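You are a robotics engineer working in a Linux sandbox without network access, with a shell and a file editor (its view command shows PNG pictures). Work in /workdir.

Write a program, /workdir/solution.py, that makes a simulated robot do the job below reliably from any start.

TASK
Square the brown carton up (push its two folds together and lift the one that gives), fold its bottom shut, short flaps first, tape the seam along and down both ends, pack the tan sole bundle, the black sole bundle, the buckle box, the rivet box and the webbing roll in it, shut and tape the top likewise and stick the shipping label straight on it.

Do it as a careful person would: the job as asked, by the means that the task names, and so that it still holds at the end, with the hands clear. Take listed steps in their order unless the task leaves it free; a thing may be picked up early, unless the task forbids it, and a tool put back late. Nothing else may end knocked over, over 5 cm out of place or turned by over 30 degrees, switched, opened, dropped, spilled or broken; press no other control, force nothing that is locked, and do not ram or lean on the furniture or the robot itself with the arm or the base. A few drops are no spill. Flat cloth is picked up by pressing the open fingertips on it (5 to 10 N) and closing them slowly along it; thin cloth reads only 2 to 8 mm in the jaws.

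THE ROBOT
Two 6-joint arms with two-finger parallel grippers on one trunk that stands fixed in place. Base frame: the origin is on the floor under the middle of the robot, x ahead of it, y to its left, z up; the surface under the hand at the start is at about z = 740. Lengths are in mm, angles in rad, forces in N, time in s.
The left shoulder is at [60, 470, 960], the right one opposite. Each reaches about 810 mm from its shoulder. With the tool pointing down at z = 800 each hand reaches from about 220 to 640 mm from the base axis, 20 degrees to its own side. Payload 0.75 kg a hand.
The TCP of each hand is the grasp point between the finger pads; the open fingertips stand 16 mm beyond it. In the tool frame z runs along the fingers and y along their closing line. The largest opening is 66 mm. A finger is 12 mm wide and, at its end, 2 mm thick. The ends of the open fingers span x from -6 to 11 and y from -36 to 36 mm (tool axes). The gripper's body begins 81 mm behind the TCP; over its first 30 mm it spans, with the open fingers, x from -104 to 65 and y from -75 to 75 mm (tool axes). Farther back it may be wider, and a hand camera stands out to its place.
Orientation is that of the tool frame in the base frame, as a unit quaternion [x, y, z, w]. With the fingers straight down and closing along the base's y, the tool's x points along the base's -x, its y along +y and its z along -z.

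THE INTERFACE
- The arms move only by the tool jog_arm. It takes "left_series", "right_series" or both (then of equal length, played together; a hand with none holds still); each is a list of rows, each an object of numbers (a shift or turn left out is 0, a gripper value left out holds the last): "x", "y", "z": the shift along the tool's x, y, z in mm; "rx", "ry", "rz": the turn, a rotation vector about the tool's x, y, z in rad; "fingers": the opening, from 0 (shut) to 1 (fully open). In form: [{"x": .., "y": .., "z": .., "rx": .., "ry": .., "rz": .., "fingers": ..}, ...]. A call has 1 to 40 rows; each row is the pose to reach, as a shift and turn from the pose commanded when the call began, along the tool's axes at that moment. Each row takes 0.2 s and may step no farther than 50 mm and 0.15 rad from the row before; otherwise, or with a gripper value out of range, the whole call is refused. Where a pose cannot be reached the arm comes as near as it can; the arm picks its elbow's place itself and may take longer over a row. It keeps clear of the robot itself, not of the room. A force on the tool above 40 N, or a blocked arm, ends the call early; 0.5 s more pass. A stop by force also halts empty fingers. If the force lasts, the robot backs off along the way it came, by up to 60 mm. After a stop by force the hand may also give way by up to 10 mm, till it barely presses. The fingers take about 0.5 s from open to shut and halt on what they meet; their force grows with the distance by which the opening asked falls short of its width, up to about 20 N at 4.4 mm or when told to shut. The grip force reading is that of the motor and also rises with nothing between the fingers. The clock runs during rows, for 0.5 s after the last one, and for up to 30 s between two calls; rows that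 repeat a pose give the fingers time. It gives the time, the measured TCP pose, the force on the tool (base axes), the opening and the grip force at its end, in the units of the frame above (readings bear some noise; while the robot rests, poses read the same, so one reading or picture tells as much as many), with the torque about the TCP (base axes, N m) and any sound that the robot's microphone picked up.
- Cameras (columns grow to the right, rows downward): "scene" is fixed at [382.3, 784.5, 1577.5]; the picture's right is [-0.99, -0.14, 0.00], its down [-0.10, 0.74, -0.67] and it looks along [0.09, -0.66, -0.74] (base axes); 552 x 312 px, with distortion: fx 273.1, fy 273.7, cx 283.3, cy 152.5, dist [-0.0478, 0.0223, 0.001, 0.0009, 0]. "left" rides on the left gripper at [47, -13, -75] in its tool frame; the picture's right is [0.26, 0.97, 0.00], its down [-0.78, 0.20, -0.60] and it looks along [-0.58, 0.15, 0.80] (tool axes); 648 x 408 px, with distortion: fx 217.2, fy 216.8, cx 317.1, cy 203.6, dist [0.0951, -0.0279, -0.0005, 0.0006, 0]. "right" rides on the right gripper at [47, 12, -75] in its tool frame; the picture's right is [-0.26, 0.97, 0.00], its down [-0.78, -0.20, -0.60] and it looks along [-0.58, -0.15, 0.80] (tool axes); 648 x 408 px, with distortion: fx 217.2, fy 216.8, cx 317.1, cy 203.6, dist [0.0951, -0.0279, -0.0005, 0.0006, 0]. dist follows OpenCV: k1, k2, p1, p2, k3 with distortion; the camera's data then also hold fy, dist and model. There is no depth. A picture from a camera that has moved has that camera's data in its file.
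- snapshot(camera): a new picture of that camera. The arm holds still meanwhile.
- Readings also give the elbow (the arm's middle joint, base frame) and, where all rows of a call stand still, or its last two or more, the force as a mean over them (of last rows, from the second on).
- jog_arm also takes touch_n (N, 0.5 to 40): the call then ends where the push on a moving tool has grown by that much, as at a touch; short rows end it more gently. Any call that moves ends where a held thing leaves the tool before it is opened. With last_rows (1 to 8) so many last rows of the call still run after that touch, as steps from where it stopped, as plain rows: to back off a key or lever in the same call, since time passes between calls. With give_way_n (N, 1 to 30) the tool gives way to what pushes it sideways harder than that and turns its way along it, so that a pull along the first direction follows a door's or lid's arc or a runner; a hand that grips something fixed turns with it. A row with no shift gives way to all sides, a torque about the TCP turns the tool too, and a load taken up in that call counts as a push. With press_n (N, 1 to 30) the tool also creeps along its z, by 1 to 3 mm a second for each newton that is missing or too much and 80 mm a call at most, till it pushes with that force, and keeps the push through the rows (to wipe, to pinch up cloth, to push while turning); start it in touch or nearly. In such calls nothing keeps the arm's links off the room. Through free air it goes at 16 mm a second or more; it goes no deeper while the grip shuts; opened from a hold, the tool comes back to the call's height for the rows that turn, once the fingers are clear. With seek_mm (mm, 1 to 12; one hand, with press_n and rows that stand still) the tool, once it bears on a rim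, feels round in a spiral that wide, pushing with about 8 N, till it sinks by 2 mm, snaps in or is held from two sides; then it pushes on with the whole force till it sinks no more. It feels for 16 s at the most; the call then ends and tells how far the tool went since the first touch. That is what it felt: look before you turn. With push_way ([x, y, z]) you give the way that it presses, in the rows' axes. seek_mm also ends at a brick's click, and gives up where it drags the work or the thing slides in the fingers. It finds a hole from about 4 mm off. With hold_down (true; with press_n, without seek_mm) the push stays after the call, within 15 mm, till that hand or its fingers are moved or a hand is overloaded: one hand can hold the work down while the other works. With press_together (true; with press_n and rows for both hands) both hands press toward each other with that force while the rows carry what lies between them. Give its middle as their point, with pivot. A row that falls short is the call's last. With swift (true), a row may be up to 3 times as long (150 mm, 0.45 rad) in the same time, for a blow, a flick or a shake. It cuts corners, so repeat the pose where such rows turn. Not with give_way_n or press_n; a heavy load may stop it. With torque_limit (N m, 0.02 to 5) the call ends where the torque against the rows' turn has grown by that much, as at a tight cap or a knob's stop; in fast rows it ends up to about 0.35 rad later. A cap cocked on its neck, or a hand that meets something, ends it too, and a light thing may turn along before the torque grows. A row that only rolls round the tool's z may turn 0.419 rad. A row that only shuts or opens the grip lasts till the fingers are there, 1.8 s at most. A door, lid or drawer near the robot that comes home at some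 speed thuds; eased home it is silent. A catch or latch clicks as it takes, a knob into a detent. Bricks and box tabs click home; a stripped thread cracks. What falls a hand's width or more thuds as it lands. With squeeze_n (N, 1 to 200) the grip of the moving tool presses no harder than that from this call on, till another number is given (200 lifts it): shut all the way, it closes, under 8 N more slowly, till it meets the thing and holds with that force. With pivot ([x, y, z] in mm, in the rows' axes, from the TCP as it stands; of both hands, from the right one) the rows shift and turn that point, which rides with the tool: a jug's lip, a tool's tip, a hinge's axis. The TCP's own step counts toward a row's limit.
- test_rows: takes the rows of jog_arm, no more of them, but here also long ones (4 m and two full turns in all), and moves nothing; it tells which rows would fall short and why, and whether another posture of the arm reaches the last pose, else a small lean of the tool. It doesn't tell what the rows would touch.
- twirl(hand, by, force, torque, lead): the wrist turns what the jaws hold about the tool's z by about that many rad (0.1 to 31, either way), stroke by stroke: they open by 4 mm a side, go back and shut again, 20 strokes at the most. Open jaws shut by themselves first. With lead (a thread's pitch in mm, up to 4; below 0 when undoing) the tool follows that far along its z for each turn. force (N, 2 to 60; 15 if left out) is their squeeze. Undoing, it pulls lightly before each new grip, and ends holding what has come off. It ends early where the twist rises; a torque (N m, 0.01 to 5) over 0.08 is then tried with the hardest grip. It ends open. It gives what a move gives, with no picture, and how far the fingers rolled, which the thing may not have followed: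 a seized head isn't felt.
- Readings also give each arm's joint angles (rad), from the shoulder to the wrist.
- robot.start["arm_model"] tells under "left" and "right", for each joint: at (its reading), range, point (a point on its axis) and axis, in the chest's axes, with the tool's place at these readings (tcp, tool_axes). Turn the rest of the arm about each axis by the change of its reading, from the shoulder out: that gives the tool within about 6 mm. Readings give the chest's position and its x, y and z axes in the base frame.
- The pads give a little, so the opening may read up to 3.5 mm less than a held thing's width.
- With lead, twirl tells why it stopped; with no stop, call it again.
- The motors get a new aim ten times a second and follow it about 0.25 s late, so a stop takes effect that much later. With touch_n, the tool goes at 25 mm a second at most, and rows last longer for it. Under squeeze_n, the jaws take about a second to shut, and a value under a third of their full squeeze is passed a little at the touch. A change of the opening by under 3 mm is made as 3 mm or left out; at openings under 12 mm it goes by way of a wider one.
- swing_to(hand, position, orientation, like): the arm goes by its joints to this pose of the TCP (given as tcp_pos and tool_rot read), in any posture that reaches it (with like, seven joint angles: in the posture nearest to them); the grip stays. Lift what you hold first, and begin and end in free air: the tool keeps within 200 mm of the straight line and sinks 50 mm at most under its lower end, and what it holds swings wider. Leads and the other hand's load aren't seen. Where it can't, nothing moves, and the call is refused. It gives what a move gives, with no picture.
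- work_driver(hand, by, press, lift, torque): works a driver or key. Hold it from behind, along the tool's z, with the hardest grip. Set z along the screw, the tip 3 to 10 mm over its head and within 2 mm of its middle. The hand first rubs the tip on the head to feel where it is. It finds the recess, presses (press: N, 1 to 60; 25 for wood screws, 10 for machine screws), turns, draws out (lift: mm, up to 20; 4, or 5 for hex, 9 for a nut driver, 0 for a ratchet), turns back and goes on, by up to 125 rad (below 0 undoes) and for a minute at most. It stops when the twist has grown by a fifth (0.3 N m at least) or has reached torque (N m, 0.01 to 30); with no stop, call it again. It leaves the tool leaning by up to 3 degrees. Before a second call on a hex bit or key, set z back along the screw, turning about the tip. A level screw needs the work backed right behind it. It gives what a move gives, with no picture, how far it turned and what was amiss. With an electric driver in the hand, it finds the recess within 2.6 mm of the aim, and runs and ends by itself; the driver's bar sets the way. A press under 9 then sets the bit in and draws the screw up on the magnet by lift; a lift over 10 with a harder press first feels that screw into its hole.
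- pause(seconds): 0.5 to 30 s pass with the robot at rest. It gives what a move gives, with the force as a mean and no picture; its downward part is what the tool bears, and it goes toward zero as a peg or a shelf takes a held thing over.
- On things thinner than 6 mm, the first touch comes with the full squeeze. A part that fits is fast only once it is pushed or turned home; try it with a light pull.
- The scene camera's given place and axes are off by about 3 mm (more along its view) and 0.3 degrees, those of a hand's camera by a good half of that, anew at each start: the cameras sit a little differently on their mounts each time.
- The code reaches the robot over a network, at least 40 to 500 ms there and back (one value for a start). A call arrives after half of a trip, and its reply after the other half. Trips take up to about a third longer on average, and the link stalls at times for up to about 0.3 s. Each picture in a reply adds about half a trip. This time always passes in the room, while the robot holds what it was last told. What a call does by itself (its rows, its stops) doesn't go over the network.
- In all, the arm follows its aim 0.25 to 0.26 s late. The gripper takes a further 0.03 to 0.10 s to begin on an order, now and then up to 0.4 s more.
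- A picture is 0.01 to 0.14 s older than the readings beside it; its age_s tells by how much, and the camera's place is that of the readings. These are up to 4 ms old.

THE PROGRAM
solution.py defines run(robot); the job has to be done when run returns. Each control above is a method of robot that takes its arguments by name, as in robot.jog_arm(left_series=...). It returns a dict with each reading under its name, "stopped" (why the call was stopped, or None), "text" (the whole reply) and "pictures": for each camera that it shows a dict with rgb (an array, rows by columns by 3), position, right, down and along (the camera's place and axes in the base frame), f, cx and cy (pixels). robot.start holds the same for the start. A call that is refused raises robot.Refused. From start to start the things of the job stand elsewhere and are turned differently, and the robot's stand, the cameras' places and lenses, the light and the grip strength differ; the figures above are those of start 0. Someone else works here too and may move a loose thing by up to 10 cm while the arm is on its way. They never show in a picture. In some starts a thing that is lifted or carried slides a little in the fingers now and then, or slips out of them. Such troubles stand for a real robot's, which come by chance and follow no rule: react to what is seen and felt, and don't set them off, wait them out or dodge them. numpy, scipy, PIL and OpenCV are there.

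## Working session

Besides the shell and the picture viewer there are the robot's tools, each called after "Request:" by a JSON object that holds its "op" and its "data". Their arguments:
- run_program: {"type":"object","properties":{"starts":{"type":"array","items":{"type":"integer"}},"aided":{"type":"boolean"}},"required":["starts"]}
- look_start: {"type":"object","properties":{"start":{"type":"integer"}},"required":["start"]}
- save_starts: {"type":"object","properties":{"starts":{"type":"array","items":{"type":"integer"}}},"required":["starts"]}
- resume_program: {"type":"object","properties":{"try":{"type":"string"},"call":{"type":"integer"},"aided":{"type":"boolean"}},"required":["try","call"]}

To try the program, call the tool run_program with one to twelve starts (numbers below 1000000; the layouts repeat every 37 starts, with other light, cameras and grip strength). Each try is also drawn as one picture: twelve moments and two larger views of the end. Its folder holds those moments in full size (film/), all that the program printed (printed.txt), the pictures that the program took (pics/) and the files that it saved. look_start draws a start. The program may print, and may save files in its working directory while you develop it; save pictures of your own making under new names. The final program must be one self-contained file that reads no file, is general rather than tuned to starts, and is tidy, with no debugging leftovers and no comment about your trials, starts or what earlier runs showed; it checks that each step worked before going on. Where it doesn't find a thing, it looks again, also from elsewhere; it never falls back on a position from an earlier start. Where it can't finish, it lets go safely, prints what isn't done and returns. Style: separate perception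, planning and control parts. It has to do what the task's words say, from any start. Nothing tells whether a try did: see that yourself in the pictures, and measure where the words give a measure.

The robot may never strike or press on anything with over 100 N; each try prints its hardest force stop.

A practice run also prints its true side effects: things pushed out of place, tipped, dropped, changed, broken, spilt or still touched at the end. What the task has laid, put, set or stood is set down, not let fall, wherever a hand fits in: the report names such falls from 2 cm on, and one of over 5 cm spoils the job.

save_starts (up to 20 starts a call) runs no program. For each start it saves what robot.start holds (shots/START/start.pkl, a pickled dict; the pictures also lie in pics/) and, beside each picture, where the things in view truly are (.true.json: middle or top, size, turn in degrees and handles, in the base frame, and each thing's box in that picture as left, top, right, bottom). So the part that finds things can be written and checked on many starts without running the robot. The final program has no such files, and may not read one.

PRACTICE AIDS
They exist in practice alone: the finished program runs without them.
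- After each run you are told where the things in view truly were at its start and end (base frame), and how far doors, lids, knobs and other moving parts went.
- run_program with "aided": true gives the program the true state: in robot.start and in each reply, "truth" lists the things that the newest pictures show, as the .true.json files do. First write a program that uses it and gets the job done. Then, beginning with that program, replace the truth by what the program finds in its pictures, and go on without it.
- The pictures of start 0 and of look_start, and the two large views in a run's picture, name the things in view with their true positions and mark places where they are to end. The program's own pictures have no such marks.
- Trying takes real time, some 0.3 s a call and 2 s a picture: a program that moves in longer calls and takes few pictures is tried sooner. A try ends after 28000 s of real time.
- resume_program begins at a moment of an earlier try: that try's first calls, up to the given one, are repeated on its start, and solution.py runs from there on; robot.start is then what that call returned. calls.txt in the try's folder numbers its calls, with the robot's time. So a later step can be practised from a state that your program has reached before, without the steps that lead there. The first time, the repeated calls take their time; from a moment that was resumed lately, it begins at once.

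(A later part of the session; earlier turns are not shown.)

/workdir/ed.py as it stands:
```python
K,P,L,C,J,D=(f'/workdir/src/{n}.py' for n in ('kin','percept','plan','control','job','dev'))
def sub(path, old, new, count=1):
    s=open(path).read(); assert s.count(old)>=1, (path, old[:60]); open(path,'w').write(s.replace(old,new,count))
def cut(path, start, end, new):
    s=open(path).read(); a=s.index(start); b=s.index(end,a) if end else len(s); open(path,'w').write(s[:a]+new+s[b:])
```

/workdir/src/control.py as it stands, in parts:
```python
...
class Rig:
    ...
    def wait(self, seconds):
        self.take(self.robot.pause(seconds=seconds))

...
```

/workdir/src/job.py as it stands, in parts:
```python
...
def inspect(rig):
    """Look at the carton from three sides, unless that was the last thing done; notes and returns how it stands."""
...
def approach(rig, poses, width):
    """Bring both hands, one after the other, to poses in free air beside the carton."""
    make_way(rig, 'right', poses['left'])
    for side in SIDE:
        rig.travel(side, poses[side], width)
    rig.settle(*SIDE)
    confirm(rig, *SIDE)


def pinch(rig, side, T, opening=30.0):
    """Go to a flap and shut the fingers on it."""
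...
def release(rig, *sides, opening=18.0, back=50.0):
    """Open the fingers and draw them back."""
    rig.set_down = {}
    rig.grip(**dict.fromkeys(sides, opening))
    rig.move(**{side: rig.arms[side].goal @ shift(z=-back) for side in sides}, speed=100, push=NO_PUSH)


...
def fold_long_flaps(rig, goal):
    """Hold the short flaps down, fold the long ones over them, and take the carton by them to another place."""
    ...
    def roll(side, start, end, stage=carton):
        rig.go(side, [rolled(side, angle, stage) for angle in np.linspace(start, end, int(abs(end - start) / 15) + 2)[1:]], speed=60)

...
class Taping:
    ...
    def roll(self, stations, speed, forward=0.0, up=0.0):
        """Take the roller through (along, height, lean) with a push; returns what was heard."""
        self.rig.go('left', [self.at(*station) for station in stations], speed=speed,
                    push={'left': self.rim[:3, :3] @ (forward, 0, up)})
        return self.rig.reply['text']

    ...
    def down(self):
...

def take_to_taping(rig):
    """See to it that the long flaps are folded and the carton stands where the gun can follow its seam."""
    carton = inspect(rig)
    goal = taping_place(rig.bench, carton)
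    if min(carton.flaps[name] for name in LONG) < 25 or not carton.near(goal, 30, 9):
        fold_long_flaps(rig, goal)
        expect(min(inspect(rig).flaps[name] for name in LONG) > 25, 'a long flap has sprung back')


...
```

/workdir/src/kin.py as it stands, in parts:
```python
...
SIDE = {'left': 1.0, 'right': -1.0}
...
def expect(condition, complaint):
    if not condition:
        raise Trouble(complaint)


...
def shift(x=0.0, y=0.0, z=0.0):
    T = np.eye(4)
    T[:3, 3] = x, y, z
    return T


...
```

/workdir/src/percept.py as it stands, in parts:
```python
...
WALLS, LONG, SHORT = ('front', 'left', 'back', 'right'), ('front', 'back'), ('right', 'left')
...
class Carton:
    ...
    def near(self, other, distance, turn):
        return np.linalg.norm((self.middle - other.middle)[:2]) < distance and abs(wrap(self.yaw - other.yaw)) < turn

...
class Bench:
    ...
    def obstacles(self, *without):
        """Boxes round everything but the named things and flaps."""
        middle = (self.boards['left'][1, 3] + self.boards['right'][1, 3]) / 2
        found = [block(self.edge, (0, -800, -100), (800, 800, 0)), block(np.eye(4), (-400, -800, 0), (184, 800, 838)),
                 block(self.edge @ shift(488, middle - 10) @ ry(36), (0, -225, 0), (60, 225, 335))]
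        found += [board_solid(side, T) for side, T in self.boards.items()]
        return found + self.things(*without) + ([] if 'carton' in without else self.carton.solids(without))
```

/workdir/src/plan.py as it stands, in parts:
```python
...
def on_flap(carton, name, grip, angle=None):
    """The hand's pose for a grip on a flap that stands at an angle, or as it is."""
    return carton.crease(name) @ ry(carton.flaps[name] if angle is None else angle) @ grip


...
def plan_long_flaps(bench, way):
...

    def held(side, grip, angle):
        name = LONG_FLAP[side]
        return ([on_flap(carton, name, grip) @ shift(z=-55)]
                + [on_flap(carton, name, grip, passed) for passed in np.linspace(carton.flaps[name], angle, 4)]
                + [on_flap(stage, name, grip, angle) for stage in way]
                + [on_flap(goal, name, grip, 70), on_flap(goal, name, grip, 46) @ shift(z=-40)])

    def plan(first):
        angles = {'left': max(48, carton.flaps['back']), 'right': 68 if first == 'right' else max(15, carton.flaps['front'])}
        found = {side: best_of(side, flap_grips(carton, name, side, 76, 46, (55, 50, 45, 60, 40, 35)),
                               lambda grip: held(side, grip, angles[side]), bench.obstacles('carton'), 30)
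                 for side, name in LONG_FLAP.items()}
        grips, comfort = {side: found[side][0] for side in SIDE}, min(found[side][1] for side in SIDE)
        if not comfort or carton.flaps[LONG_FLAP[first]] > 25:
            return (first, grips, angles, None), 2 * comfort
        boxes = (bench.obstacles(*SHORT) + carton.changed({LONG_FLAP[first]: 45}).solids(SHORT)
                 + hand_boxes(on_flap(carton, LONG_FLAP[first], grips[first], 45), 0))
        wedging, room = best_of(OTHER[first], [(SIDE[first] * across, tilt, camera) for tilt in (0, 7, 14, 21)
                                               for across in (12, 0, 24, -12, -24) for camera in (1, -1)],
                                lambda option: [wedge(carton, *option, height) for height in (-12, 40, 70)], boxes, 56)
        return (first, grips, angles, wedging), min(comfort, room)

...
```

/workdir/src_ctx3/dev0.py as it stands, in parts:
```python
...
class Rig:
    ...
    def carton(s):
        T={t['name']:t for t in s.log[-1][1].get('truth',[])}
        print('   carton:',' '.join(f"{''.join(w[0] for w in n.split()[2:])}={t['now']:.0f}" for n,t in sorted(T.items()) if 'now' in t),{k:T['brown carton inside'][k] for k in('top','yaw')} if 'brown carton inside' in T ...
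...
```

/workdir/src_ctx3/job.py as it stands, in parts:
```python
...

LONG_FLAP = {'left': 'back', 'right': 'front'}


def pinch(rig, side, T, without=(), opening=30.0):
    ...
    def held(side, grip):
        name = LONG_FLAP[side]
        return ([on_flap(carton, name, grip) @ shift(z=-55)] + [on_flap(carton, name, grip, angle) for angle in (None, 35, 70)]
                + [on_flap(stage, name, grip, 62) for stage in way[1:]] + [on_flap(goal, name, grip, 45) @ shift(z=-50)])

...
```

```bash
cd /workdir && cat > e1.py <<'E'
from ed import *
sub(J, """    for side in SIDE:
        roll(side, angles[side], 70, goal)
    rig.wait(2)
    for side, angle in (('left', 46), ('right', 38)):
        roll(side, 70, angle, goal)
        release(rig, side, opening=22, back=40)
""", """    roll(second, angles[second], LETTING_GO[second], goal)
    roll(first, angles[first], 70, goal)
    rig.wait(2)
    roll(first, 70, LETTING_GO[first], goal)
    for side in SIDE:
        release(rig, side, opening=22, back=40)
""")
sub(L, """LONG_FLAP = {'left': 'back', 'right': 'front'}
""", """LONG_FLAP = {'left': 'back', 'right': 'front'}
LETTING_GO = {'left': 46.0, 'right': 41.0}
""")
sub(L, """    def held(side, grip, angle):
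        name = LONG_FLAP[side]
""", """    def held(side, grip, angle, furthest):
        name = LONG_FLAP[side]
""")
sub(L, """[on_flap(goal, name, grip, 70), on_flap(goal, name, grip, 46) @ shift(z=-40)])""", """[on_flap(goal, name, grip, furthest), on_flap(goal, name, grip, LETTING_GO[side]) @ shift(z=-40)])""")
sub(L, """lambda grip: held(side, grip, angles[side]), bench.obstacles('carton'), 30)""", """lambda grip: held(side, grip, angles[side], 70 if side == first else LETTING_GO[side]),
                               bench.obstacles('carton'), 30)""")
sub(J, """def take_to_taping(rig):""", """def longs_folded(carton):
    \"\"\"Whether the long flaps lean in far enough to keep the short ones down.\"\"\"
    least, most = sorted(carton.flaps[name] for name in LONG)
    return least > 10 and most > 32


def take_to_taping(rig):""")
sub(J, """    if min(carton.flaps[name] for name in LONG) < 25 or not carton.near(goal, 30, 9):
        fold_long_flaps(rig, goal)
        expect(min(inspect(rig).flaps[name] for name in LONG) > 25, 'a long flap has sprung back')""", """    if not longs_folded(carton) or not carton.near(goal, 25, 6.5):
        fold_long_flaps(rig, goal)
        expect(longs_folded(inspect(rig)), 'a long flap has sprung back')""")
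E
python3 e1.py && sed -n 296,307p src/job.py && cat lg2.sh && cat t4.py t5.py
```

```text
                        [rig.bench.obstacles('carton') + bent.solids() for bent, _ in checked],
                        dict.fromkeys(SIDE, width), what='bend the flaps')
    approach(rig, {side: pose(checked[0], hands[side], 14)[0] for side in SIDE}, width)
    for start, end in strokes:
        stages = stroke(start, end, np.linspace(0, 1, 5))
        rig.move(**both(stages[:1]), speed=40, push=NO_PUSH)
        rig.move(**both(stages[1:]), speed=60, push={side: force * pose(stages[-1], hands[side])[1] for side in SIDE})
        rig.wait(2.5)
    rig.bench.carton = carton.changed(dict.fromkeys(LONG, rest))
    back = [(bent, stages[0][1]) for bent, _ in stroke(dict.fromkeys(LONG, end), rest, (0.5, 1))]
    rig.move(**both(back, 10), speed=90, push=NO_PUSH)

#!/bin/bash
# lg2.sh RUN from to [grep -v pattern]
awk -v a=$2 -v b=$3 '$1>=a && $1<=b' runs/$1/log.txt | sed 's/  */ /g' | cut -d' ' -f2,5- | grep -v "${4:-zzzz}" | cut -c1-${W:-210}
from vlib import *
import sys
run,a,b=sys.argv[1],int(sys.argv[2]),int(sys.argv[3])
for e in pickle.load(open(f'/workdir/runs/{run}/log.pkl','rb')):
    if a<=e['n']<=b and e['state']:
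        r=e['reply']; t={x['name']:x for x in r.get('truth',[])}.get('red tape gun')
        if not t or 'left_joint angles' not in r: continue
        STANDS.update(e['state']['stands']); A=e['state']['arms']['left']
        U=inv(forward('left',np.delete(r['left_joint angles'],2)+A['offset'])@inv(GUN_GRIP))
        c,h=place(U,t['centre']),place(U,t['handles'][0]); d=c-h
        print(e['n'],f"{r['t']:.1f}",c.round(),h.round(),f"pitch {np.degrees(np.arctan2(d[2],d[0])):.1f} yaw {np.degrees(np.arctan2(d[1],d[0]))-11:.1f}",'tilt',t['tilt'],'w',r['left_grip_width'],'f',r['left_gripper_force'])
from vlib import *
Ls=pickle.load(open('layouts.pkl','rb'))
G=tool((-172,33,-12),(sin(36),0,-cos(36)),(-1,0,0))
for k in range(37):
    T=Ls[k]['gun']; c=place(T,(-141,50,0))
    print(k,c[:2].round(),round(heading(T)),*[np.degrees(inverse('left',shift(z=h)@T@G)[0])[[3,4,5]].round().astype(int) for h in (0,48,105)],end=' | ' if k%2==0 else '\n')
print()
for legs in (True,False):
  for y in (-18,60):
    c=Carton(385,y,45,90,legs)
    print(legs,y,*[np.degrees(inverse('left',c.rim@gun_at(*s)@G)[0])[[3,4,5]].round().astype(int) for s in ((-150,-43,0),(-96,15,5),(0,15,10),(90,15,35),(134,-12,77),(126,-36,77),(130,-37,24))])
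```

```bash
cd /workdir && cat src/percept.py
```

```text
# ======================================================================
# Perception: box models fitted to outlines in the pictures
# ======================================================================

TABLE_Z = 740.0
TABLE_COLOUR = vec(134, 172, 139)
CELL = 5.0
GRID = np.dstack(np.meshgrid(np.arange(100, 900, CELL), np.arange(-760, 760, CELL), indexing='ij'))
WORK_AREA = (np.abs(GRID[..., 0] - 490) < 240) & (np.abs(GRID[..., 1]) < 620)
CUBE = np.array([[x, y, z] for x in (0, 1) for y in (0, 1) for z in (0, 1)], float)
CUBE_EDGES = [(a, b) for a in range(8) for b in range(a) if np.abs(CUBE[a] - CUBE[b]).sum() == 1]


def block(T, low, high):
    """The eight corners of a box that spans from low to high in the frame T."""
    return place(T, np.asarray(low) + CUBE * (np.asarray(high) - np.asarray(low)))


def disc(T, radius):
    """Points round a circle in the xy plane of the frame T."""
    angles = np.arange(0, 360, 18)
    return place(T, radius * np.column_stack([cos(angles), sin(angles), 0 * angles]))


def edges_of(solids):
    """The edges of some boxes and discs, as pairs of indices into their joined corners."""
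    firsts = np.cumsum([0] + [len(solid) for solid in solids])
    return np.array([(first + a, first + b) for first, solid in zip(firsts, solids)
                     for a, b in (CUBE_EDGES if len(solid) == 8 else zip(range(len(solid)), np.roll(range(len(solid)), 1)))])


def thinned(points, cell):
    return points[np.unique(np.round(points / cell), axis=0, return_index=True)[1]]


def ramp(value, low, high):
    return np.clip((value - low) / (high - low), 0, 1)


def finger_solids(T, width):
    """The two fingers of a gripper at the tool pose T."""
    solids = []
    for sign in (1, -1):
        section = [(-6, 11, 0, 2, TIP), (-16, 22, 0, 24, -42), (-16, 30, 0, 28, -62), (-16, 30, 0, 28, -72)]
        solids.append(place(T, [(x, sign * (width / 2 + y), z)
                                for x0, x1, y0, y1, z in section for x in (x0, x1) for y in (y0, y1)]))
    return solids


def hand_solids(T, width):
    """Fingers, rail, both cameras and motor housing."""
    return finger_solids(T, width) + [block(T, (-25, -76, -112), (25, 76, -80)), block(T, (25, -35, -125), (66, 35, -72)),
                                      block(T, (-105, -30, -152), (-25, 30, -92)), block(T, (-32, -38, -205), (32, 38, -112))]


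def limb_solids(side, q):
    upper, fore, wrist, _ = chain(side, q)
    return [block(upper, (-75, -50, -60), (45, 50, UPPER_ARM + 35)), block(fore, (-32, -48, -35), (32, 48, FOREARM + 30)),
            block(shift(*shoulder(side)), (-100, -100, -130), (100, 100, 0))]


class View:
    """A picture, its camera, and how strongly each pixel shows each colour."""

    def __init__(self, picture, balance=None):
        self.pose = frame(np.column_stack([picture[k] for k in ('right', 'down', 'along')]), picture['position'])
        self.lens = np.array([[picture['f'], 0, picture['cx']], [0, picture['fy'], picture['cy']], [0, 0, 1]])
        self.dist = np.array(picture['dist'], float)
        self.rgb = picture['rgb'].astype(np.float32)
        self.shape = self.rgb.shape[:2]
        self.hidden = np.zeros(self.shape, np.uint8)
        self.balance = self.table_balance() if balance is None else balance
        self.rgb *= self.balance.astype(np.float32)
        soft = np.log(cv2.GaussianBlur(self.rgb, (0, 0), 0.7) + 6)
        self.r, self.b, self.light = soft[..., 0] - soft[..., 1], soft[..., 2] - soft[..., 1], soft[..., 1]
        self.maps = {}

    def table_balance(self):
        """Channel gains that give the green table top its usual colour."""
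        colours = self.from_above(self.rgb)[0][WORK_AREA]
        red, green, blue = colours.T
        table = (green > 1.1 * red) & (green > 1.08 * blue) & (green < 1.5 * red) & (green > 60)
        return TABLE_COLOUR / np.median(colours[table], axis=0) if table.sum() > 200 else np.ones(3)

    def colour(self, name):
        if name not in self.maps:
            self.maps[name] = COLOURS[name](self.r, self.b, self.light).astype(np.float32)
        return self.maps[name]

    def project(self, points, pose=None):
        """Pixels of points, and which of them lie within the lens's field."""
        local = place(inv(self.pose if pose is None else pose), points)
        x, y = (local[:, :2] / np.maximum(local[:, 2:], 1.0)).T
        radius = np.hypot(x, y)
        ahead = (local[:, 2] > 5) & (radius < 1.85)
        r2 = np.minimum(radius, 1.85) ** 2
        k1, k2, p1, p2, k3 = self.dist
        gain = 1 + r2 * (k1 + r2 * (k2 + r2 * k3))
        u = x * gain + ahead * (2 * p1 * x * y + p2 * (r2 + 2 * x * x))
        v = y * gain + ahead * (p1 * (r2 + 2 * y * y) + 2 * p2 * x * y)
        return np.column_stack([u, v]) * self.lens.diagonal()[:2] + self.lens[:2, 2], ahead

    def rays(self, pixels):
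        flat = cv2.undistortPointsIter(np.array(pixels, float).reshape(-1, 1, 2), self.lens, self.dist, None, None,
                                       (cv2.TERM_CRITERIA_COUNT, 25, 0))[:, 0]
        return np.column_stack([flat, np.ones(len(flat))]) @ self.pose[:3, :3].T

    def at_height(self, pixels, z):
        rays = self.rays(pixels)
        return self.pose[:3, 3] + rays * ((z - self.pose[2, 3]) / np.minimum(rays[:, 2], -1e-3))[:, None]

    def sample(self, image, pixels, outside=0):
        """Interpolated image values at a two-dimensional array of pixels."""
        pixels = np.clip(pixels, -50, 2000).astype(np.float32)
        return cv2.remap(image, pixels[..., 0], pixels[..., 1], cv2.INTER_LINEAR, borderValue=outside)

    def from_above(self, image, z=TABLE_Z, grid=GRID):
        """An image resampled on a level grid, and where that grid is seen."""
        pixels, ahead = self.project(np.dstack([grid, np.full(grid.shape[:2], z)]).reshape(-1, 3))
        pixels = np.where(ahead[:, None], pixels, -50).reshape(grid.shape)
        return self.sample(image, pixels), self.sample(self.hidden, pixels, 1) == 0

    def paint(self, image, solid, value):
        """Fill the outline of a convex solid."""
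        pairs = CUBE_EDGES if len(solid) == 8 else [(a, b) for a in range(len(solid)) for b in range(a)]
        a, b = solid[np.array(pairs).T]
        points = (a + (b - a) * np.linspace(0, 1, 7)[:, None, None]).reshape(-1, 3)
        points = points[place(inv(self.pose), points)[:, 2] > 5]
        if len(points) > 2:
            pixels = np.clip(self.project(points)[0], -3000, 3000)
            cv2.fillConvexPoly(image, cv2.convexHull(np.round(pixels * 8).astype(np.int32)), value, shift=3)

    def hide(self, solids, margin=3):
        mask = np.zeros(self.shape, np.uint8)
        for solid in solids:
            self.paint(mask, solid, 1)
        self.hidden = self.hidden | cv2.dilate(mask, np.ones((2 * margin + 1,) * 2, np.uint8))

    def without(self, solids):
        """The same view with some more solids blanked."""
        view = copy(self)
        view.hide(solids)
        return view

    def outline(self, solids, spacing=7.0):
        """Points on the joint outline of some boxes and discs, as weights of their corners, with outward normals."""
        corners, ends = np.concatenate(solids), edges_of(solids)
        pixels = np.clip(self.project(corners)[0], -200, 900)
        counts = np.clip(np.linalg.norm(pixels[ends[:, 0]] - pixels[ends[:, 1]], axis=1) / spacing + 0.6, 0, 40).astype(int)
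        pairs = np.repeat(ends, counts, axis=0)
        if not len(pairs):
            return pairs, np.zeros(0), np.zeros((0, 2))
        share = np.concatenate([(np.arange(n) + 0.5) / n for n in counts if n])
        (here, ahead), (on, _) = (self.project(along_edges(corners, pairs, share + d)) for d in (0, 0.002))
        normal = (on - here)[:, ::-1] * [1, -1]
        normal /= np.linalg.norm(normal, axis=1, keepdims=True) + 1e-9
        covered = np.zeros(self.shape, np.uint8)
        for solid in solids:
            self.paint(covered, solid, 255)
        sides = self.sample(covered, here[:, None] + normal[:, None] * vec(-2, 2)[:, None]).astype(float)
        normal *= np.sign(sides[:, 0] - sides[:, 1])[:, None]
        keep = (ahead & (np.abs(sides[:, 0] - sides[:, 1]) > 200)
                & (self.sample(self.hidden, here[:, None], 1)[:, 0] == 0))
        outermost = keep.copy()
        for k in np.flatnonzero(keep):
            gap = (here[keep] - here[k])
            outward = gap @ normal[k]
            beside = np.abs(gap @ (normal[k, ::-1] * [1, -1])) < spacing
            outermost[k] = not np.any(beside & (outward > 0.05) & (outward < 4) & (normal[keep] @ normal[k] > 0.99)
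                                      & np.any(pairs[keep] != pairs[k], axis=1))
        return pairs[outermost], share[outermost], normal[outermost]

    def find_steps(self, colour, pixels, normal, reach):
        """Where the colour ends along each normal, and whether that step is clear."""
        side = max(3, min(int(reach) // 2, 8))
        steps = np.arange(-reach - side, reach + side + 1)
        line = pixels[:, None] + normal[:, None] * steps[:, None]
        seen = self.sample(self.hidden, line, 1) == 0
        level = np.cumsum(np.pad((self.sample(self.colour(colour), line) - 0.5) * seen, ((0, 0), (1, 0))), axis=1)
        cut = np.arange(side, len(steps) - side + 1)
        contrast = (2 * level[:, cut] - level[:, cut - side] - level[:, cut + side]) / side
        best = (contrast - 0.25 * ((steps[cut] - 0.5) / reach) ** 2).argmax(axis=1)
        rough = pixels + normal * (steps[cut][best] - 0.5)[:, None]
        strip = self.sample(self.rgb, rough[:, None] + normal[:, None] * np.arange(-3, 3.1, 0.5)[:, None])
        inner, outer = strip[:, :2].mean(axis=1), strip[:, -2:].mean(axis=1)
        step = inner - outer
        mix = np.einsum('nkc,nc->nk', strip[:, 2:-2] - outer[:, None], step) / ((step ** 2).sum(axis=1)[:, None] + 1)
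        fine = np.clip((np.clip(mix, -0.2, 1.2) - 0.5).sum(axis=1) * 0.5, -1.5, 1.5)
        return rough + normal * fine[:, None], contrast[np.arange(len(best)), best] > 0.6


COLOURS = {
    'card': lambda r, b, light: ramp(r - b, 0.16, 0.3) * ramp(r, -0.06, 0.03) * ramp(r, 0.55, 0.42),
    'board': lambda r, b, light: 1 - ramp(np.minimum(-r, -b), 0.04, 0.13),
    'table': lambda r, b, light: ramp(np.minimum(-r, -b), 0.04, 0.13),
    'red': lambda r, b, light: ramp(r, 0.26, 0.4) * ramp(r + b, 0.0, 0.15),
    'orange': lambda r, b, light: ramp(b, -0.42, -0.58) * ramp(r, 0.12, 0.22),
    'green': lambda r, b, light: ramp(r, -0.34, -0.44) * ramp(b, -0.1, -0.2),
    'yellow': lambda r, b, light: ramp(b, -0.4, -0.55) * ramp(r, 0.26, 0.18) * ramp(r, -0.25, -0.15),
    'blue': lambda r, b, light: ramp(b, 0.14, 0.28),
    'white': lambda r, b, light: ramp(light, 4.95, 5.25) * ramp(np.abs(r) + np.abs(b), 0.22, 0.14),
}


def along_edges(corners, pairs, share):
    return corners[pairs[:, 0]] + (corners[pairs[:, 1]] - corners[pairs[:, 0]]) * share[:, None]


def fit(views, model, guess, spread, reaches, cameras=None):
    """Adjust parameters until the model's outlines lie on the colour steps in the views.

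    `model(p)` lists (colour, boxes); `cameras(p)`, if given, lists the views' poses.  The parameters are
    expected within `spread` of zero.  Returns them and, for each view and part, how many outline points were looked at and how many agree."""
    p = np.array(guess, float)
    for reach in reaches:
        parts, marks = model(p), []
        for v, view in enumerate(views):
            view.pose = cameras(p)[v] if cameras else view.pose
            for k, (colour, solids) in enumerate(parts):
                pairs, share, normal = view.outline(solids)
                if len(pairs):
                    pixels = view.project(along_edges(np.concatenate(solids), pairs, share))[0]
                    found, clear = view.find_steps(colour, pixels, normal, reach)
                    marks.append((v, k, len(pairs), pairs[clear], share[clear], normal[clear], found[clear]))

        def misses(p):
            corners = [np.concatenate(solids) for _, solids in model(p)]
            poses = cameras(p) if cameras else [None] * len(views)
            return [((views[v].project(along_edges(corners[k], pairs, share), poses[v])[0] - found) * normal).sum(axis=1)
                    for v, k, _, pairs, share, normal, found in marks] + [np.zeros(0)]

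        for _ in range(2):
            miss = np.concatenate(misses(p))
            slopes = np.column_stack([(np.concatenate(misses(p + d)) - miss) * 100 for d in np.diag(spread) / 100])
            move, scale = np.zeros(len(p)), max(0.7, reach / 6)
            for _ in range(8):
                weight = 0.2 / (1 + ((miss + slopes @ move) / scale) ** 2) ** 2 / scale ** 2
                move = -np.linalg.solve(slopes.T @ (slopes * weight[:, None]) + np.eye(len(p)),
                                        slopes.T @ (weight * miss) + p / spread)
            p = p + move * spread
    tally = np.zeros((len(views), len(parts), 2))
    for (v, k, count, *_), miss in zip(marks, misses(p)):
        tally[v, k] = count, (np.abs(miss) < 2).sum()
    for v, view in enumerate(views):
        view.pose = cameras(p)[v] if cameras else view.pose
    return p, tally


# The carton's frame: origin under the middle of its front wall's outside; x from the bottom to the top
# opening, y along that wall towards the fold it shares with the left wall, z into the tube.
CARD, LENGTH, WIDTH, HEIGHT, FLAP = 3.5, 220.0, 160.0, 101.0, 80.0
WALLS, LONG, SHORT = ('front', 'left', 'back', 'right'), ('front', 'back'), ('right', 'left')


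def wall_frames(shear):
    """For each wall a frame on the middle of its inner face (y along it, z into the tube) and its span."""
    side = vec(0, -WIDTH * cos(shear), WIDTH * sin(shear))
    return {'front': (shift(z=CARD), LENGTH),
            'left': (shift(*(side / 2 + vec(0, LENGTH / 2, CARD))) @ rx(180 - shear), WIDTH),
            'back': (shift(*(side + vec(0, 0, CARD))) @ rx(180), LENGTH),
            'right': (shift(*(side / 2 + vec(0, -LENGTH / 2, CARD))) @ rx(-shear), WIDTH)}


def carton_plates(shear, flaps=None):
    """Walls and flaps by name; shear is 90 for a square tube, a flap's angle is 90 when it is shut."""
    plates = {}
    for name, (T, span) in wall_frames(shear).items():
        half = HEIGHT / 2 - (CARD if span == WIDTH else 0)
        plates[name] = block(T, (-half, -span / 2, -CARD), (half, span / 2, 0))
        for end in ('bottom', 'top'):
            hinge = crease(shear, end, name) @ ry((flaps or {}).get((end, name), 0.0))
            plates[end, name] = block(hinge, (-CARD / 2, 2 - span / 2, 0), (CARD / 2, span / 2 - 2, FLAP))
    return plates


def crease(shear, end, name):
    """A frame on the middle of a flap's crease: x towards the inside of the carton, z along the upright flap."""
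    T, span = wall_frames(shear)[name]
    sign = -1 if end == 'bottom' else 1
    half = HEIGHT / 2 - (CARD if span == WIDTH else 0)
    return T @ shift(sign * half, 0, -CARD / 2) @ frame(np.column_stack([(0, 0, 1), (0, -sign, 0), (sign, 0, 0)]), 0)
< truncated lines 284-454 >
...add(size, 24), grid)
    return found


def search_gun(views, middle):
    """The gun's rough pose, from its round hub and its long handle, or None."""
    grid = patch(middle, 330, 4.0)
    hub, score = best_rectangle(evidence(views, 'red', GUN_Z + 25, grid), (62, 62), True, 14, (0, 30, 60), grid)
    votes = evidence(views, 'red', GUN_Z + 14, grid)

    def handle(yaw):
        T = level(*hub[:2], yaw, GUN_Z) @ shift(107, -60)
        return votes[within(np.r_[place(T, (-230, 33, 0))[:2], yaw], (120, 20), grid)].mean(), T

    filled, T = max((handle(yaw) for yaw in range(-180, 180, 3)), key=lambda found: found[0])
    return T if min(score, filled) > 0.2 else None


def search_label(views, board):
    """The label's rough pose on its feeder, x pointing away from the robot, or None."""
    middle = np.r_[board[:2, 3], heading(board)]
    grid = patch(middle, 220, 4.0)
    votes = cv2.morphologyEx(evidence(views, 'white', LABEL_Z, grid), cv2.MORPH_CLOSE, np.ones((7, 7)))
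    spot, score = best_rectangle(votes, LABEL_SIZE, within(middle, BOARD_SIZES['left'], grid), 12, range(-90, 90, 3), grid)
    return level(*spot, LABEL_Z) if score > 0.3 else None


def refine(views, name, T, reaches=(10, 6, 3, 3)):
    """The pose of one of the goods, the gun or the label near a guess, or None if it is not there."""
    change, tally = fit(views, lambda change: looks_of(name, moved_by(T, change)), np.zeros(3), vec(8, 8, 6), reaches)
    looked, agreed = tally.sum(axis=(0, 1))
    return moved_by(T, change) if agreed >= max(6, 0.3 * looked) else None


def search_things(views, names, bench, middle):
    """The poses of those of the named things that show within reach of a place."""
    found = search_goods(views, names, middle, bench.things(*names) + [np.concatenate(bench.carton.solids())] * bool(bench.packed))
    if 'gun' in names:
        found['gun'] = search_gun(views, middle)
    if 'label' in names:
        found['label'] = search_label(views, bench.boards['left'])
    found = {name: refine(views, name, T) for name, T in found.items() if T is not None}
    return {name: T for name, T in found.items() if T is not None}


class Eyes:
    """Makes views out of pictures, allowing for the errors of the arms and the cameras.

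    Each camera's errors begin with its mount's shift and turn; a hand's go on with its arm's joints and stand."""

    HAND_SPREAD = vec(1.6, 1.6, 1.6, 0.2, 0.2, 0.2, 0.8, 0.45, 0.4, 2.5, 1.4, 3.5, 4.0, 4.0, 2.5, 0.25, 0.25)
    SPREADS = {'left': HAND_SPREAD, 'right': HAND_SPREAD, 'scene': vec(3.0, 3.0, 5.0, 0.35, 0.35, 0.35)}
    JOINTS, ROLL, STAND = slice(6, 12), 11, slice(12, 17)

    def __init__(self, arms):
        self.arms = arms
        self.errors = {camera: 0 * spread for camera, spread in self.SPREADS.items()}
        self.balances = {}

    def view(self, camera, picture):
        view = View(picture, self.balances.get(camera))
        view.camera, view.mount = camera, view.pose
        if camera in SIDE:
            arm = self.arms[camera]
            hand = forward(camera, arm.q, stand(camera))
            view.hide(finger_solids(hand, arm.width))
            view.joints, view.mount = arm.q.copy(), inv(hand) @ view.pose
        view.pose = self.true_pose(view, self.errors[camera])
        for side, arm in self.arms.items():
            if side != camera:
                view.hide(hand_solids(arm.pose, arm.width) + limb_solids(side, arm.q + arm.offset))
        return view

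    def true_pose(self, view, error):
        mount = view.mount @ nudge(np.r_[error[:3], np.radians(error[3:6])])
        if view.camera not in SIDE:
            return mount
        return forward(view.camera, view.joints + np.radians(error[self.JOINTS]), stand(view.camera, error[self.STAND])) @ mount

    def find_rolls(self, views):
        """Find the roll error of each wrist that makes all views agree best about where the table shows."""
        def votes(view):
            view.pose = self.true_pose(view, self.errors[view.camera])
            return evidence([view], 'table')[WORK_AREA]

        fixed = 2 * sum(votes(view) for view in views if view.camera == 'scene')
        for side in SIDE:
            def agreement(roll):
                self.errors[side][self.ROLL] = roll
                own = [votes(view) for view in views if view.camera == side]
                return np.sum((fixed + sum(own)) ** 2 - sum(v ** 2 for v in own))
            agreement(max(np.arange(-12, 12.1, 1.5), key=agreement))

    def calibrate(self, views, things, reaches):
        """Fit the errors together with the poses of some things; returns those poses."""
        ends = np.cumsum([len(spread) for spread in self.SPREADS.values()])

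        def errors(p):
            return dict(zip(self.SPREADS, np.split(p, ends)))

        def poses(p):
            return {name: moved_by(T, change) for (name, T), change in zip(things.items(), p[ends[-1]:].reshape(-1, 3))}

        p, tally = fit(views, lambda p: [part for name, T in poses(p).items() for part in looks_of(name, T)],
                       np.r_[np.concatenate(list(self.errors.values())), np.zeros(3 * len(things))],
                       np.r_[np.concatenate(list(self.SPREADS.values())), [20, 20, 6] * len(things)], reaches,
                       lambda p: [self.true_pose(view, errors(p)[view.camera]) for view in views])
        for side in SIDE:
            looked, agreed = tally[[view.camera == side for view in views]].sum(axis=(0, 1))
            if agreed < max(120, 0.35 * looked):
                raise Trouble(f'the {side} camera does not agree with the other ones')
        self.errors = errors(p)
        for camera in self.errors:
            self.balances[camera] = np.median([view.balance for view in views if view.camera == camera], axis=0)
        return poses(p)


def tube_middle(shear):
    return vec(0, -WIDTH / 2 * cos(shear), CARD + WIDTH / 2 * sin(shear))


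class Carton:
    """The carton standing on the table, on its open lower flaps or on its shut ones.

    The yaw is the heading of its long walls towards the left end; `flaps` are the angles of the upper flaps."""

    def __init__(self, x, y, yaw, shear=90.0, legs=True, flaps=None):
        self.x, self.y, self.yaw, self.shear, self.legs = x, y, yaw, shear, legs
        self.flaps = {**dict.fromkeys(WALLS, 0.0), **(flaps or {})}
        self.rim = level(x, y, yaw, TABLE_Z + HEIGHT + (FLAP if legs else CARD / 2))
        self.frame = self.rim @ shift(z=-HEIGHT / 2) @ rz(-90) @ ry(90) @ shift(*-tube_middle(shear))

    @property
    def middle(self):
        return place(self.frame, tube_middle(self.shear))

    def near(self, other, distance, turn):
        return np.linalg.norm((self.middle - other.middle)[:2]) < distance and abs(wrap(self.yaw - other.yaw)) < turn

    def changed(self, flaps=None, **others):
        now = {name: getattr(self, name) for name in ('x', 'y', 'yaw', 'shear', 'legs')}
        return type(self)(**{**now, **others}, flaps={**self.flaps, **(flaps or {})})

    def placed(self, x, y, yaw):
        """The same carton with its middle at another place."""
        swung = self.changed(x=0, y=0, yaw=yaw)
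        return swung.changed(x=x - swung.middle[0], y=y - swung.middle[1])

    def crease(self, name):
        return self.frame @ crease(self.shear, 'bottom', name)

    def solids(self, without=()):
        """Walls and flaps, but for the named upper flaps."""
        angles = {('bottom', name): angle for name, angle in self.flaps.items()}
        return [place(self.frame, plate) for key, plate in carton_plates(self.shear, angles).items()
                if not (key[0] == 'bottom' and key[1] in without or key[0] == 'top' and not self.legs)]


class Tube(Carton):
    """The carton lying on its front wall, flat or opened; x, y and yaw are those of that wall."""

    def __init__(self, *place_and_shape, **named):
        super().__init__(*place_and_shape, **named)
        self.frame = level(self.x, self.y, self.yaw)


def silhouette(view, solids):
    mask = np.zeros(view.shape, np.uint8)
    for solid in solids:
        view.paint(mask, solid, 1)
    return (mask > 0) & (view.hidden == 0)


def search_carton(views, carton):
    """The carton moved to where its corners and edges best keep within the card colour of all views."""
    corners = np.concatenate(carton.changed(x=0, y=0, yaw=0).solids())
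    points = thinned(np.concatenate([along_edges(corners, pairs, np.full(len(pairs), share))
                                     for pairs in [edges_of(np.split(corners, len(corners) // 8))] for share in (0, 0.5, 1)]), 25.0)
    points += (points.mean(axis=0) - points) * 0.04
    shifts = patch((0, 0), 144, 12.0).reshape(-1, 2)

    def best(turn):
        spots = place(level(carton.x, carton.y, carton.yaw + turn, 0), points) + np.pad(shifts, ((0, 0), (0, 1)))[:, None]
        score = -np.linalg.norm(shifts, axis=1) / 2000 - abs(turn) / 1500
        for view in views:
            pixels, ahead = view.project(spots.reshape(-1, 3))
            pixels = np.where(ahead[:, None], pixels, -50).reshape(len(shifts), -1, 2)
            score += np.where(view.sample(view.hidden, pixels, 1) > 0, 0.7, view.sample(view.colour('card'), pixels)).mean(axis=1)
        return score.max(), turn, *shifts[score.argmax()]

    _, turn, dx, dy = max(best(turn) for turn in range(-88, 89, 8))
    return carton.changed(x=carton.x + dx, y=carton.y + dy, yaw=carton.yaw + turn)


def card_area(views, solids):
    """The area within the outlines of some solids that shows card, less the area that does not, in square mm."""
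    middle = np.mean(solids, axis=(0, 1))
    return sum((2 * view.colour('card')[silhouette(view, solids)] - 1).sum()
               * (np.linalg.norm(view.pose[:3, 3] - middle) / view.lens[0, 0]) ** 2 for view in views)


def search_shape(views, carton):
    """The lying tube's shear, or the standing carton's flap angles, that fill the card colour best."""
    if isinstance(carton, Tube):
        return max((carton.changed(shear=shear) for shear in (carton.shear, 2, *range(10, 131, 10))),
                   key=lambda tube: card_area(views, tube.solids()) - 40 * abs(tube.shear - carton.shear))
    for name, expected in carton.flaps.items():
        carton = max((carton.changed({name: angle}) for angle in (expected, *range(-60, 91, 10))),
                     key=lambda bent: card_area(views, bent.solids()) - 40 * abs(bent.flaps[name] - expected))
    return carton


def fit_carton(views, carton, reaches):
    """The carton fitted to the views from a near guess, and the share of its outline that agrees."""
    def shaped(p):
        return carton.changed({name: carton.flaps[name] + change for name, change in zip(WALLS, p[4:])},
                              x=carton.x + p[0], y=carton.y + p[1], yaw=carton.yaw + p[2], shear=carton.shear + p[3])

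    spread = vec(15, 15, 8, 0.1 if carton.shear < 5 else 6, *[0.1 if isinstance(carton, Tube) else 6] * 4)
    p, tally = fit(views, lambda p: [('card', shaped(p).solids())], np.zeros(8), spread, reaches)
    looked, agreed = tally.sum(axis=(0, 1))
    return shaped(p), agreed / (looked + 10)


def find_carton(views, expected):
    """Where and how the carton stands, and how well that agrees with the views."""
    def guesses():
        yield expected
        others = [expected.changed(dict.fromkeys(LONG, angle)) for angle in (50.0, 0.0)] + [expected.changed(shear=62.0)]
        for shape in [expected] + others * (not isinstance(expected, Tube)):
            found = search_carton(views, shape)
            yield from (found.changed(yaw=found.yaw + turn) for turn in (0, 7, -7))

    best = (expected, 0.0)
    for guess in guesses():
        shaped = search_shape(views, fit_carton(views, guess, (16, 10, 6))[0])
        best = max(best, fit_carton(views, shaped, (10, 6, 4, 3)), key=lambda found: found[1])
        if best[1] > 0.73:
            break
    return best


def card_share(view, carton):
    """The share of the carton's visible outline area that shows card; 1 if too little of it is in view."""
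    shown = view.colour('card')[silhouette(view, carton.solids())]
    return shown.mean() if len(shown) > 1500 else 1.0


def tape_contrasts(views, carton):
    """Up the right end, along the seam and down the left end: how much more orange the middle is than the sides."""
    end = LENGTH / 2 + CARD
    stations = ([(shift(-end, 0, -down) @ ry(-90)) for down in (30, 12)] + [shift(along) for along in range(-100, 101, 20)]
                + [(shift(end, 0, -down) @ ry(90)) for down in (12, 30)])
    across = np.array([[(x, sign * y, 0) for x in (-4, 0, 4) for y in ys for sign in (1, -1)] for ys in ((8, 14), (36, 44))])
    found = np.full(len(stations), np.nan)
    for k, station in enumerate(stations):
        T = carton.rim @ station
        for view in views:
            pixels = view.project(place(T, across.reshape(-1, 3)))[0].reshape(2, -1, 2)
            if unit(view.pose[:3, 3] - T[:3, 3]) @ T[:3, 2] > 0.25 and not view.sample(view.hidden, pixels, 1).any():
                middle, sides = np.median(view.sample(view.r - view.b, pixels), axis=1)
                found[k] = np.fmax(found[k], middle - sides)
    return found


class Bench:
    """Where the things on the table are.

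    `places` has the poses of the loose things that lie about, `packed` those of the packed goods in the rim's frame."""

    def __init__(self, found):
        self.edge, self.boards = found['edge'], {side: found[side] for side in SIDE}
        self.places = {name: found[name] for name in BELONGS['left'] + BELONGS['right'] if name in found}
        self.packed, self.feeder = {}, found.get('label')
        self.carton = self.last_seen = Tube(*place(found['flat'], (0, WIDTH / 2, 0))[:2], heading(found['flat']), 2.0)
        self.views = self.seen_at = None

    def things(self, *without):
        """Boxes round the goods, the gun, the label and its feeder, but for the named ones."""
        poses = {**self.places, **{name: self.carton.rim @ T for name, T in self.packed.items()}}
        found = [box for name, T in poses.items() if name not in without for box in boxes_of(name, T)]
        feeder = self.places.get('label', self.feeder)
        return found if feeder is None else found + [block(feeder, (-34, -61, -76), (88, 61, -3))]

    def obstacles(self, *without):
        """Boxes round everything but the named things and flaps."""
        middle = (self.boards['left'][1, 3] + self.boards['right'][1, 3]) / 2
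        found = [block(self.edge, (0, -800, -100), (800, 800, 0)), block(np.eye(4), (-400, -800, 0), (184, 800, 838)),
                 block(self.edge @ shift(488, middle - 10) @ ry(36), (0, -225, 0), (60, 225, 335))]
        found += [board_solid(side, T) for side, T in self.boards.items()]
        return found + self.things(*without) + ([] if 'carton' in without else self.carton.solids(without))
```

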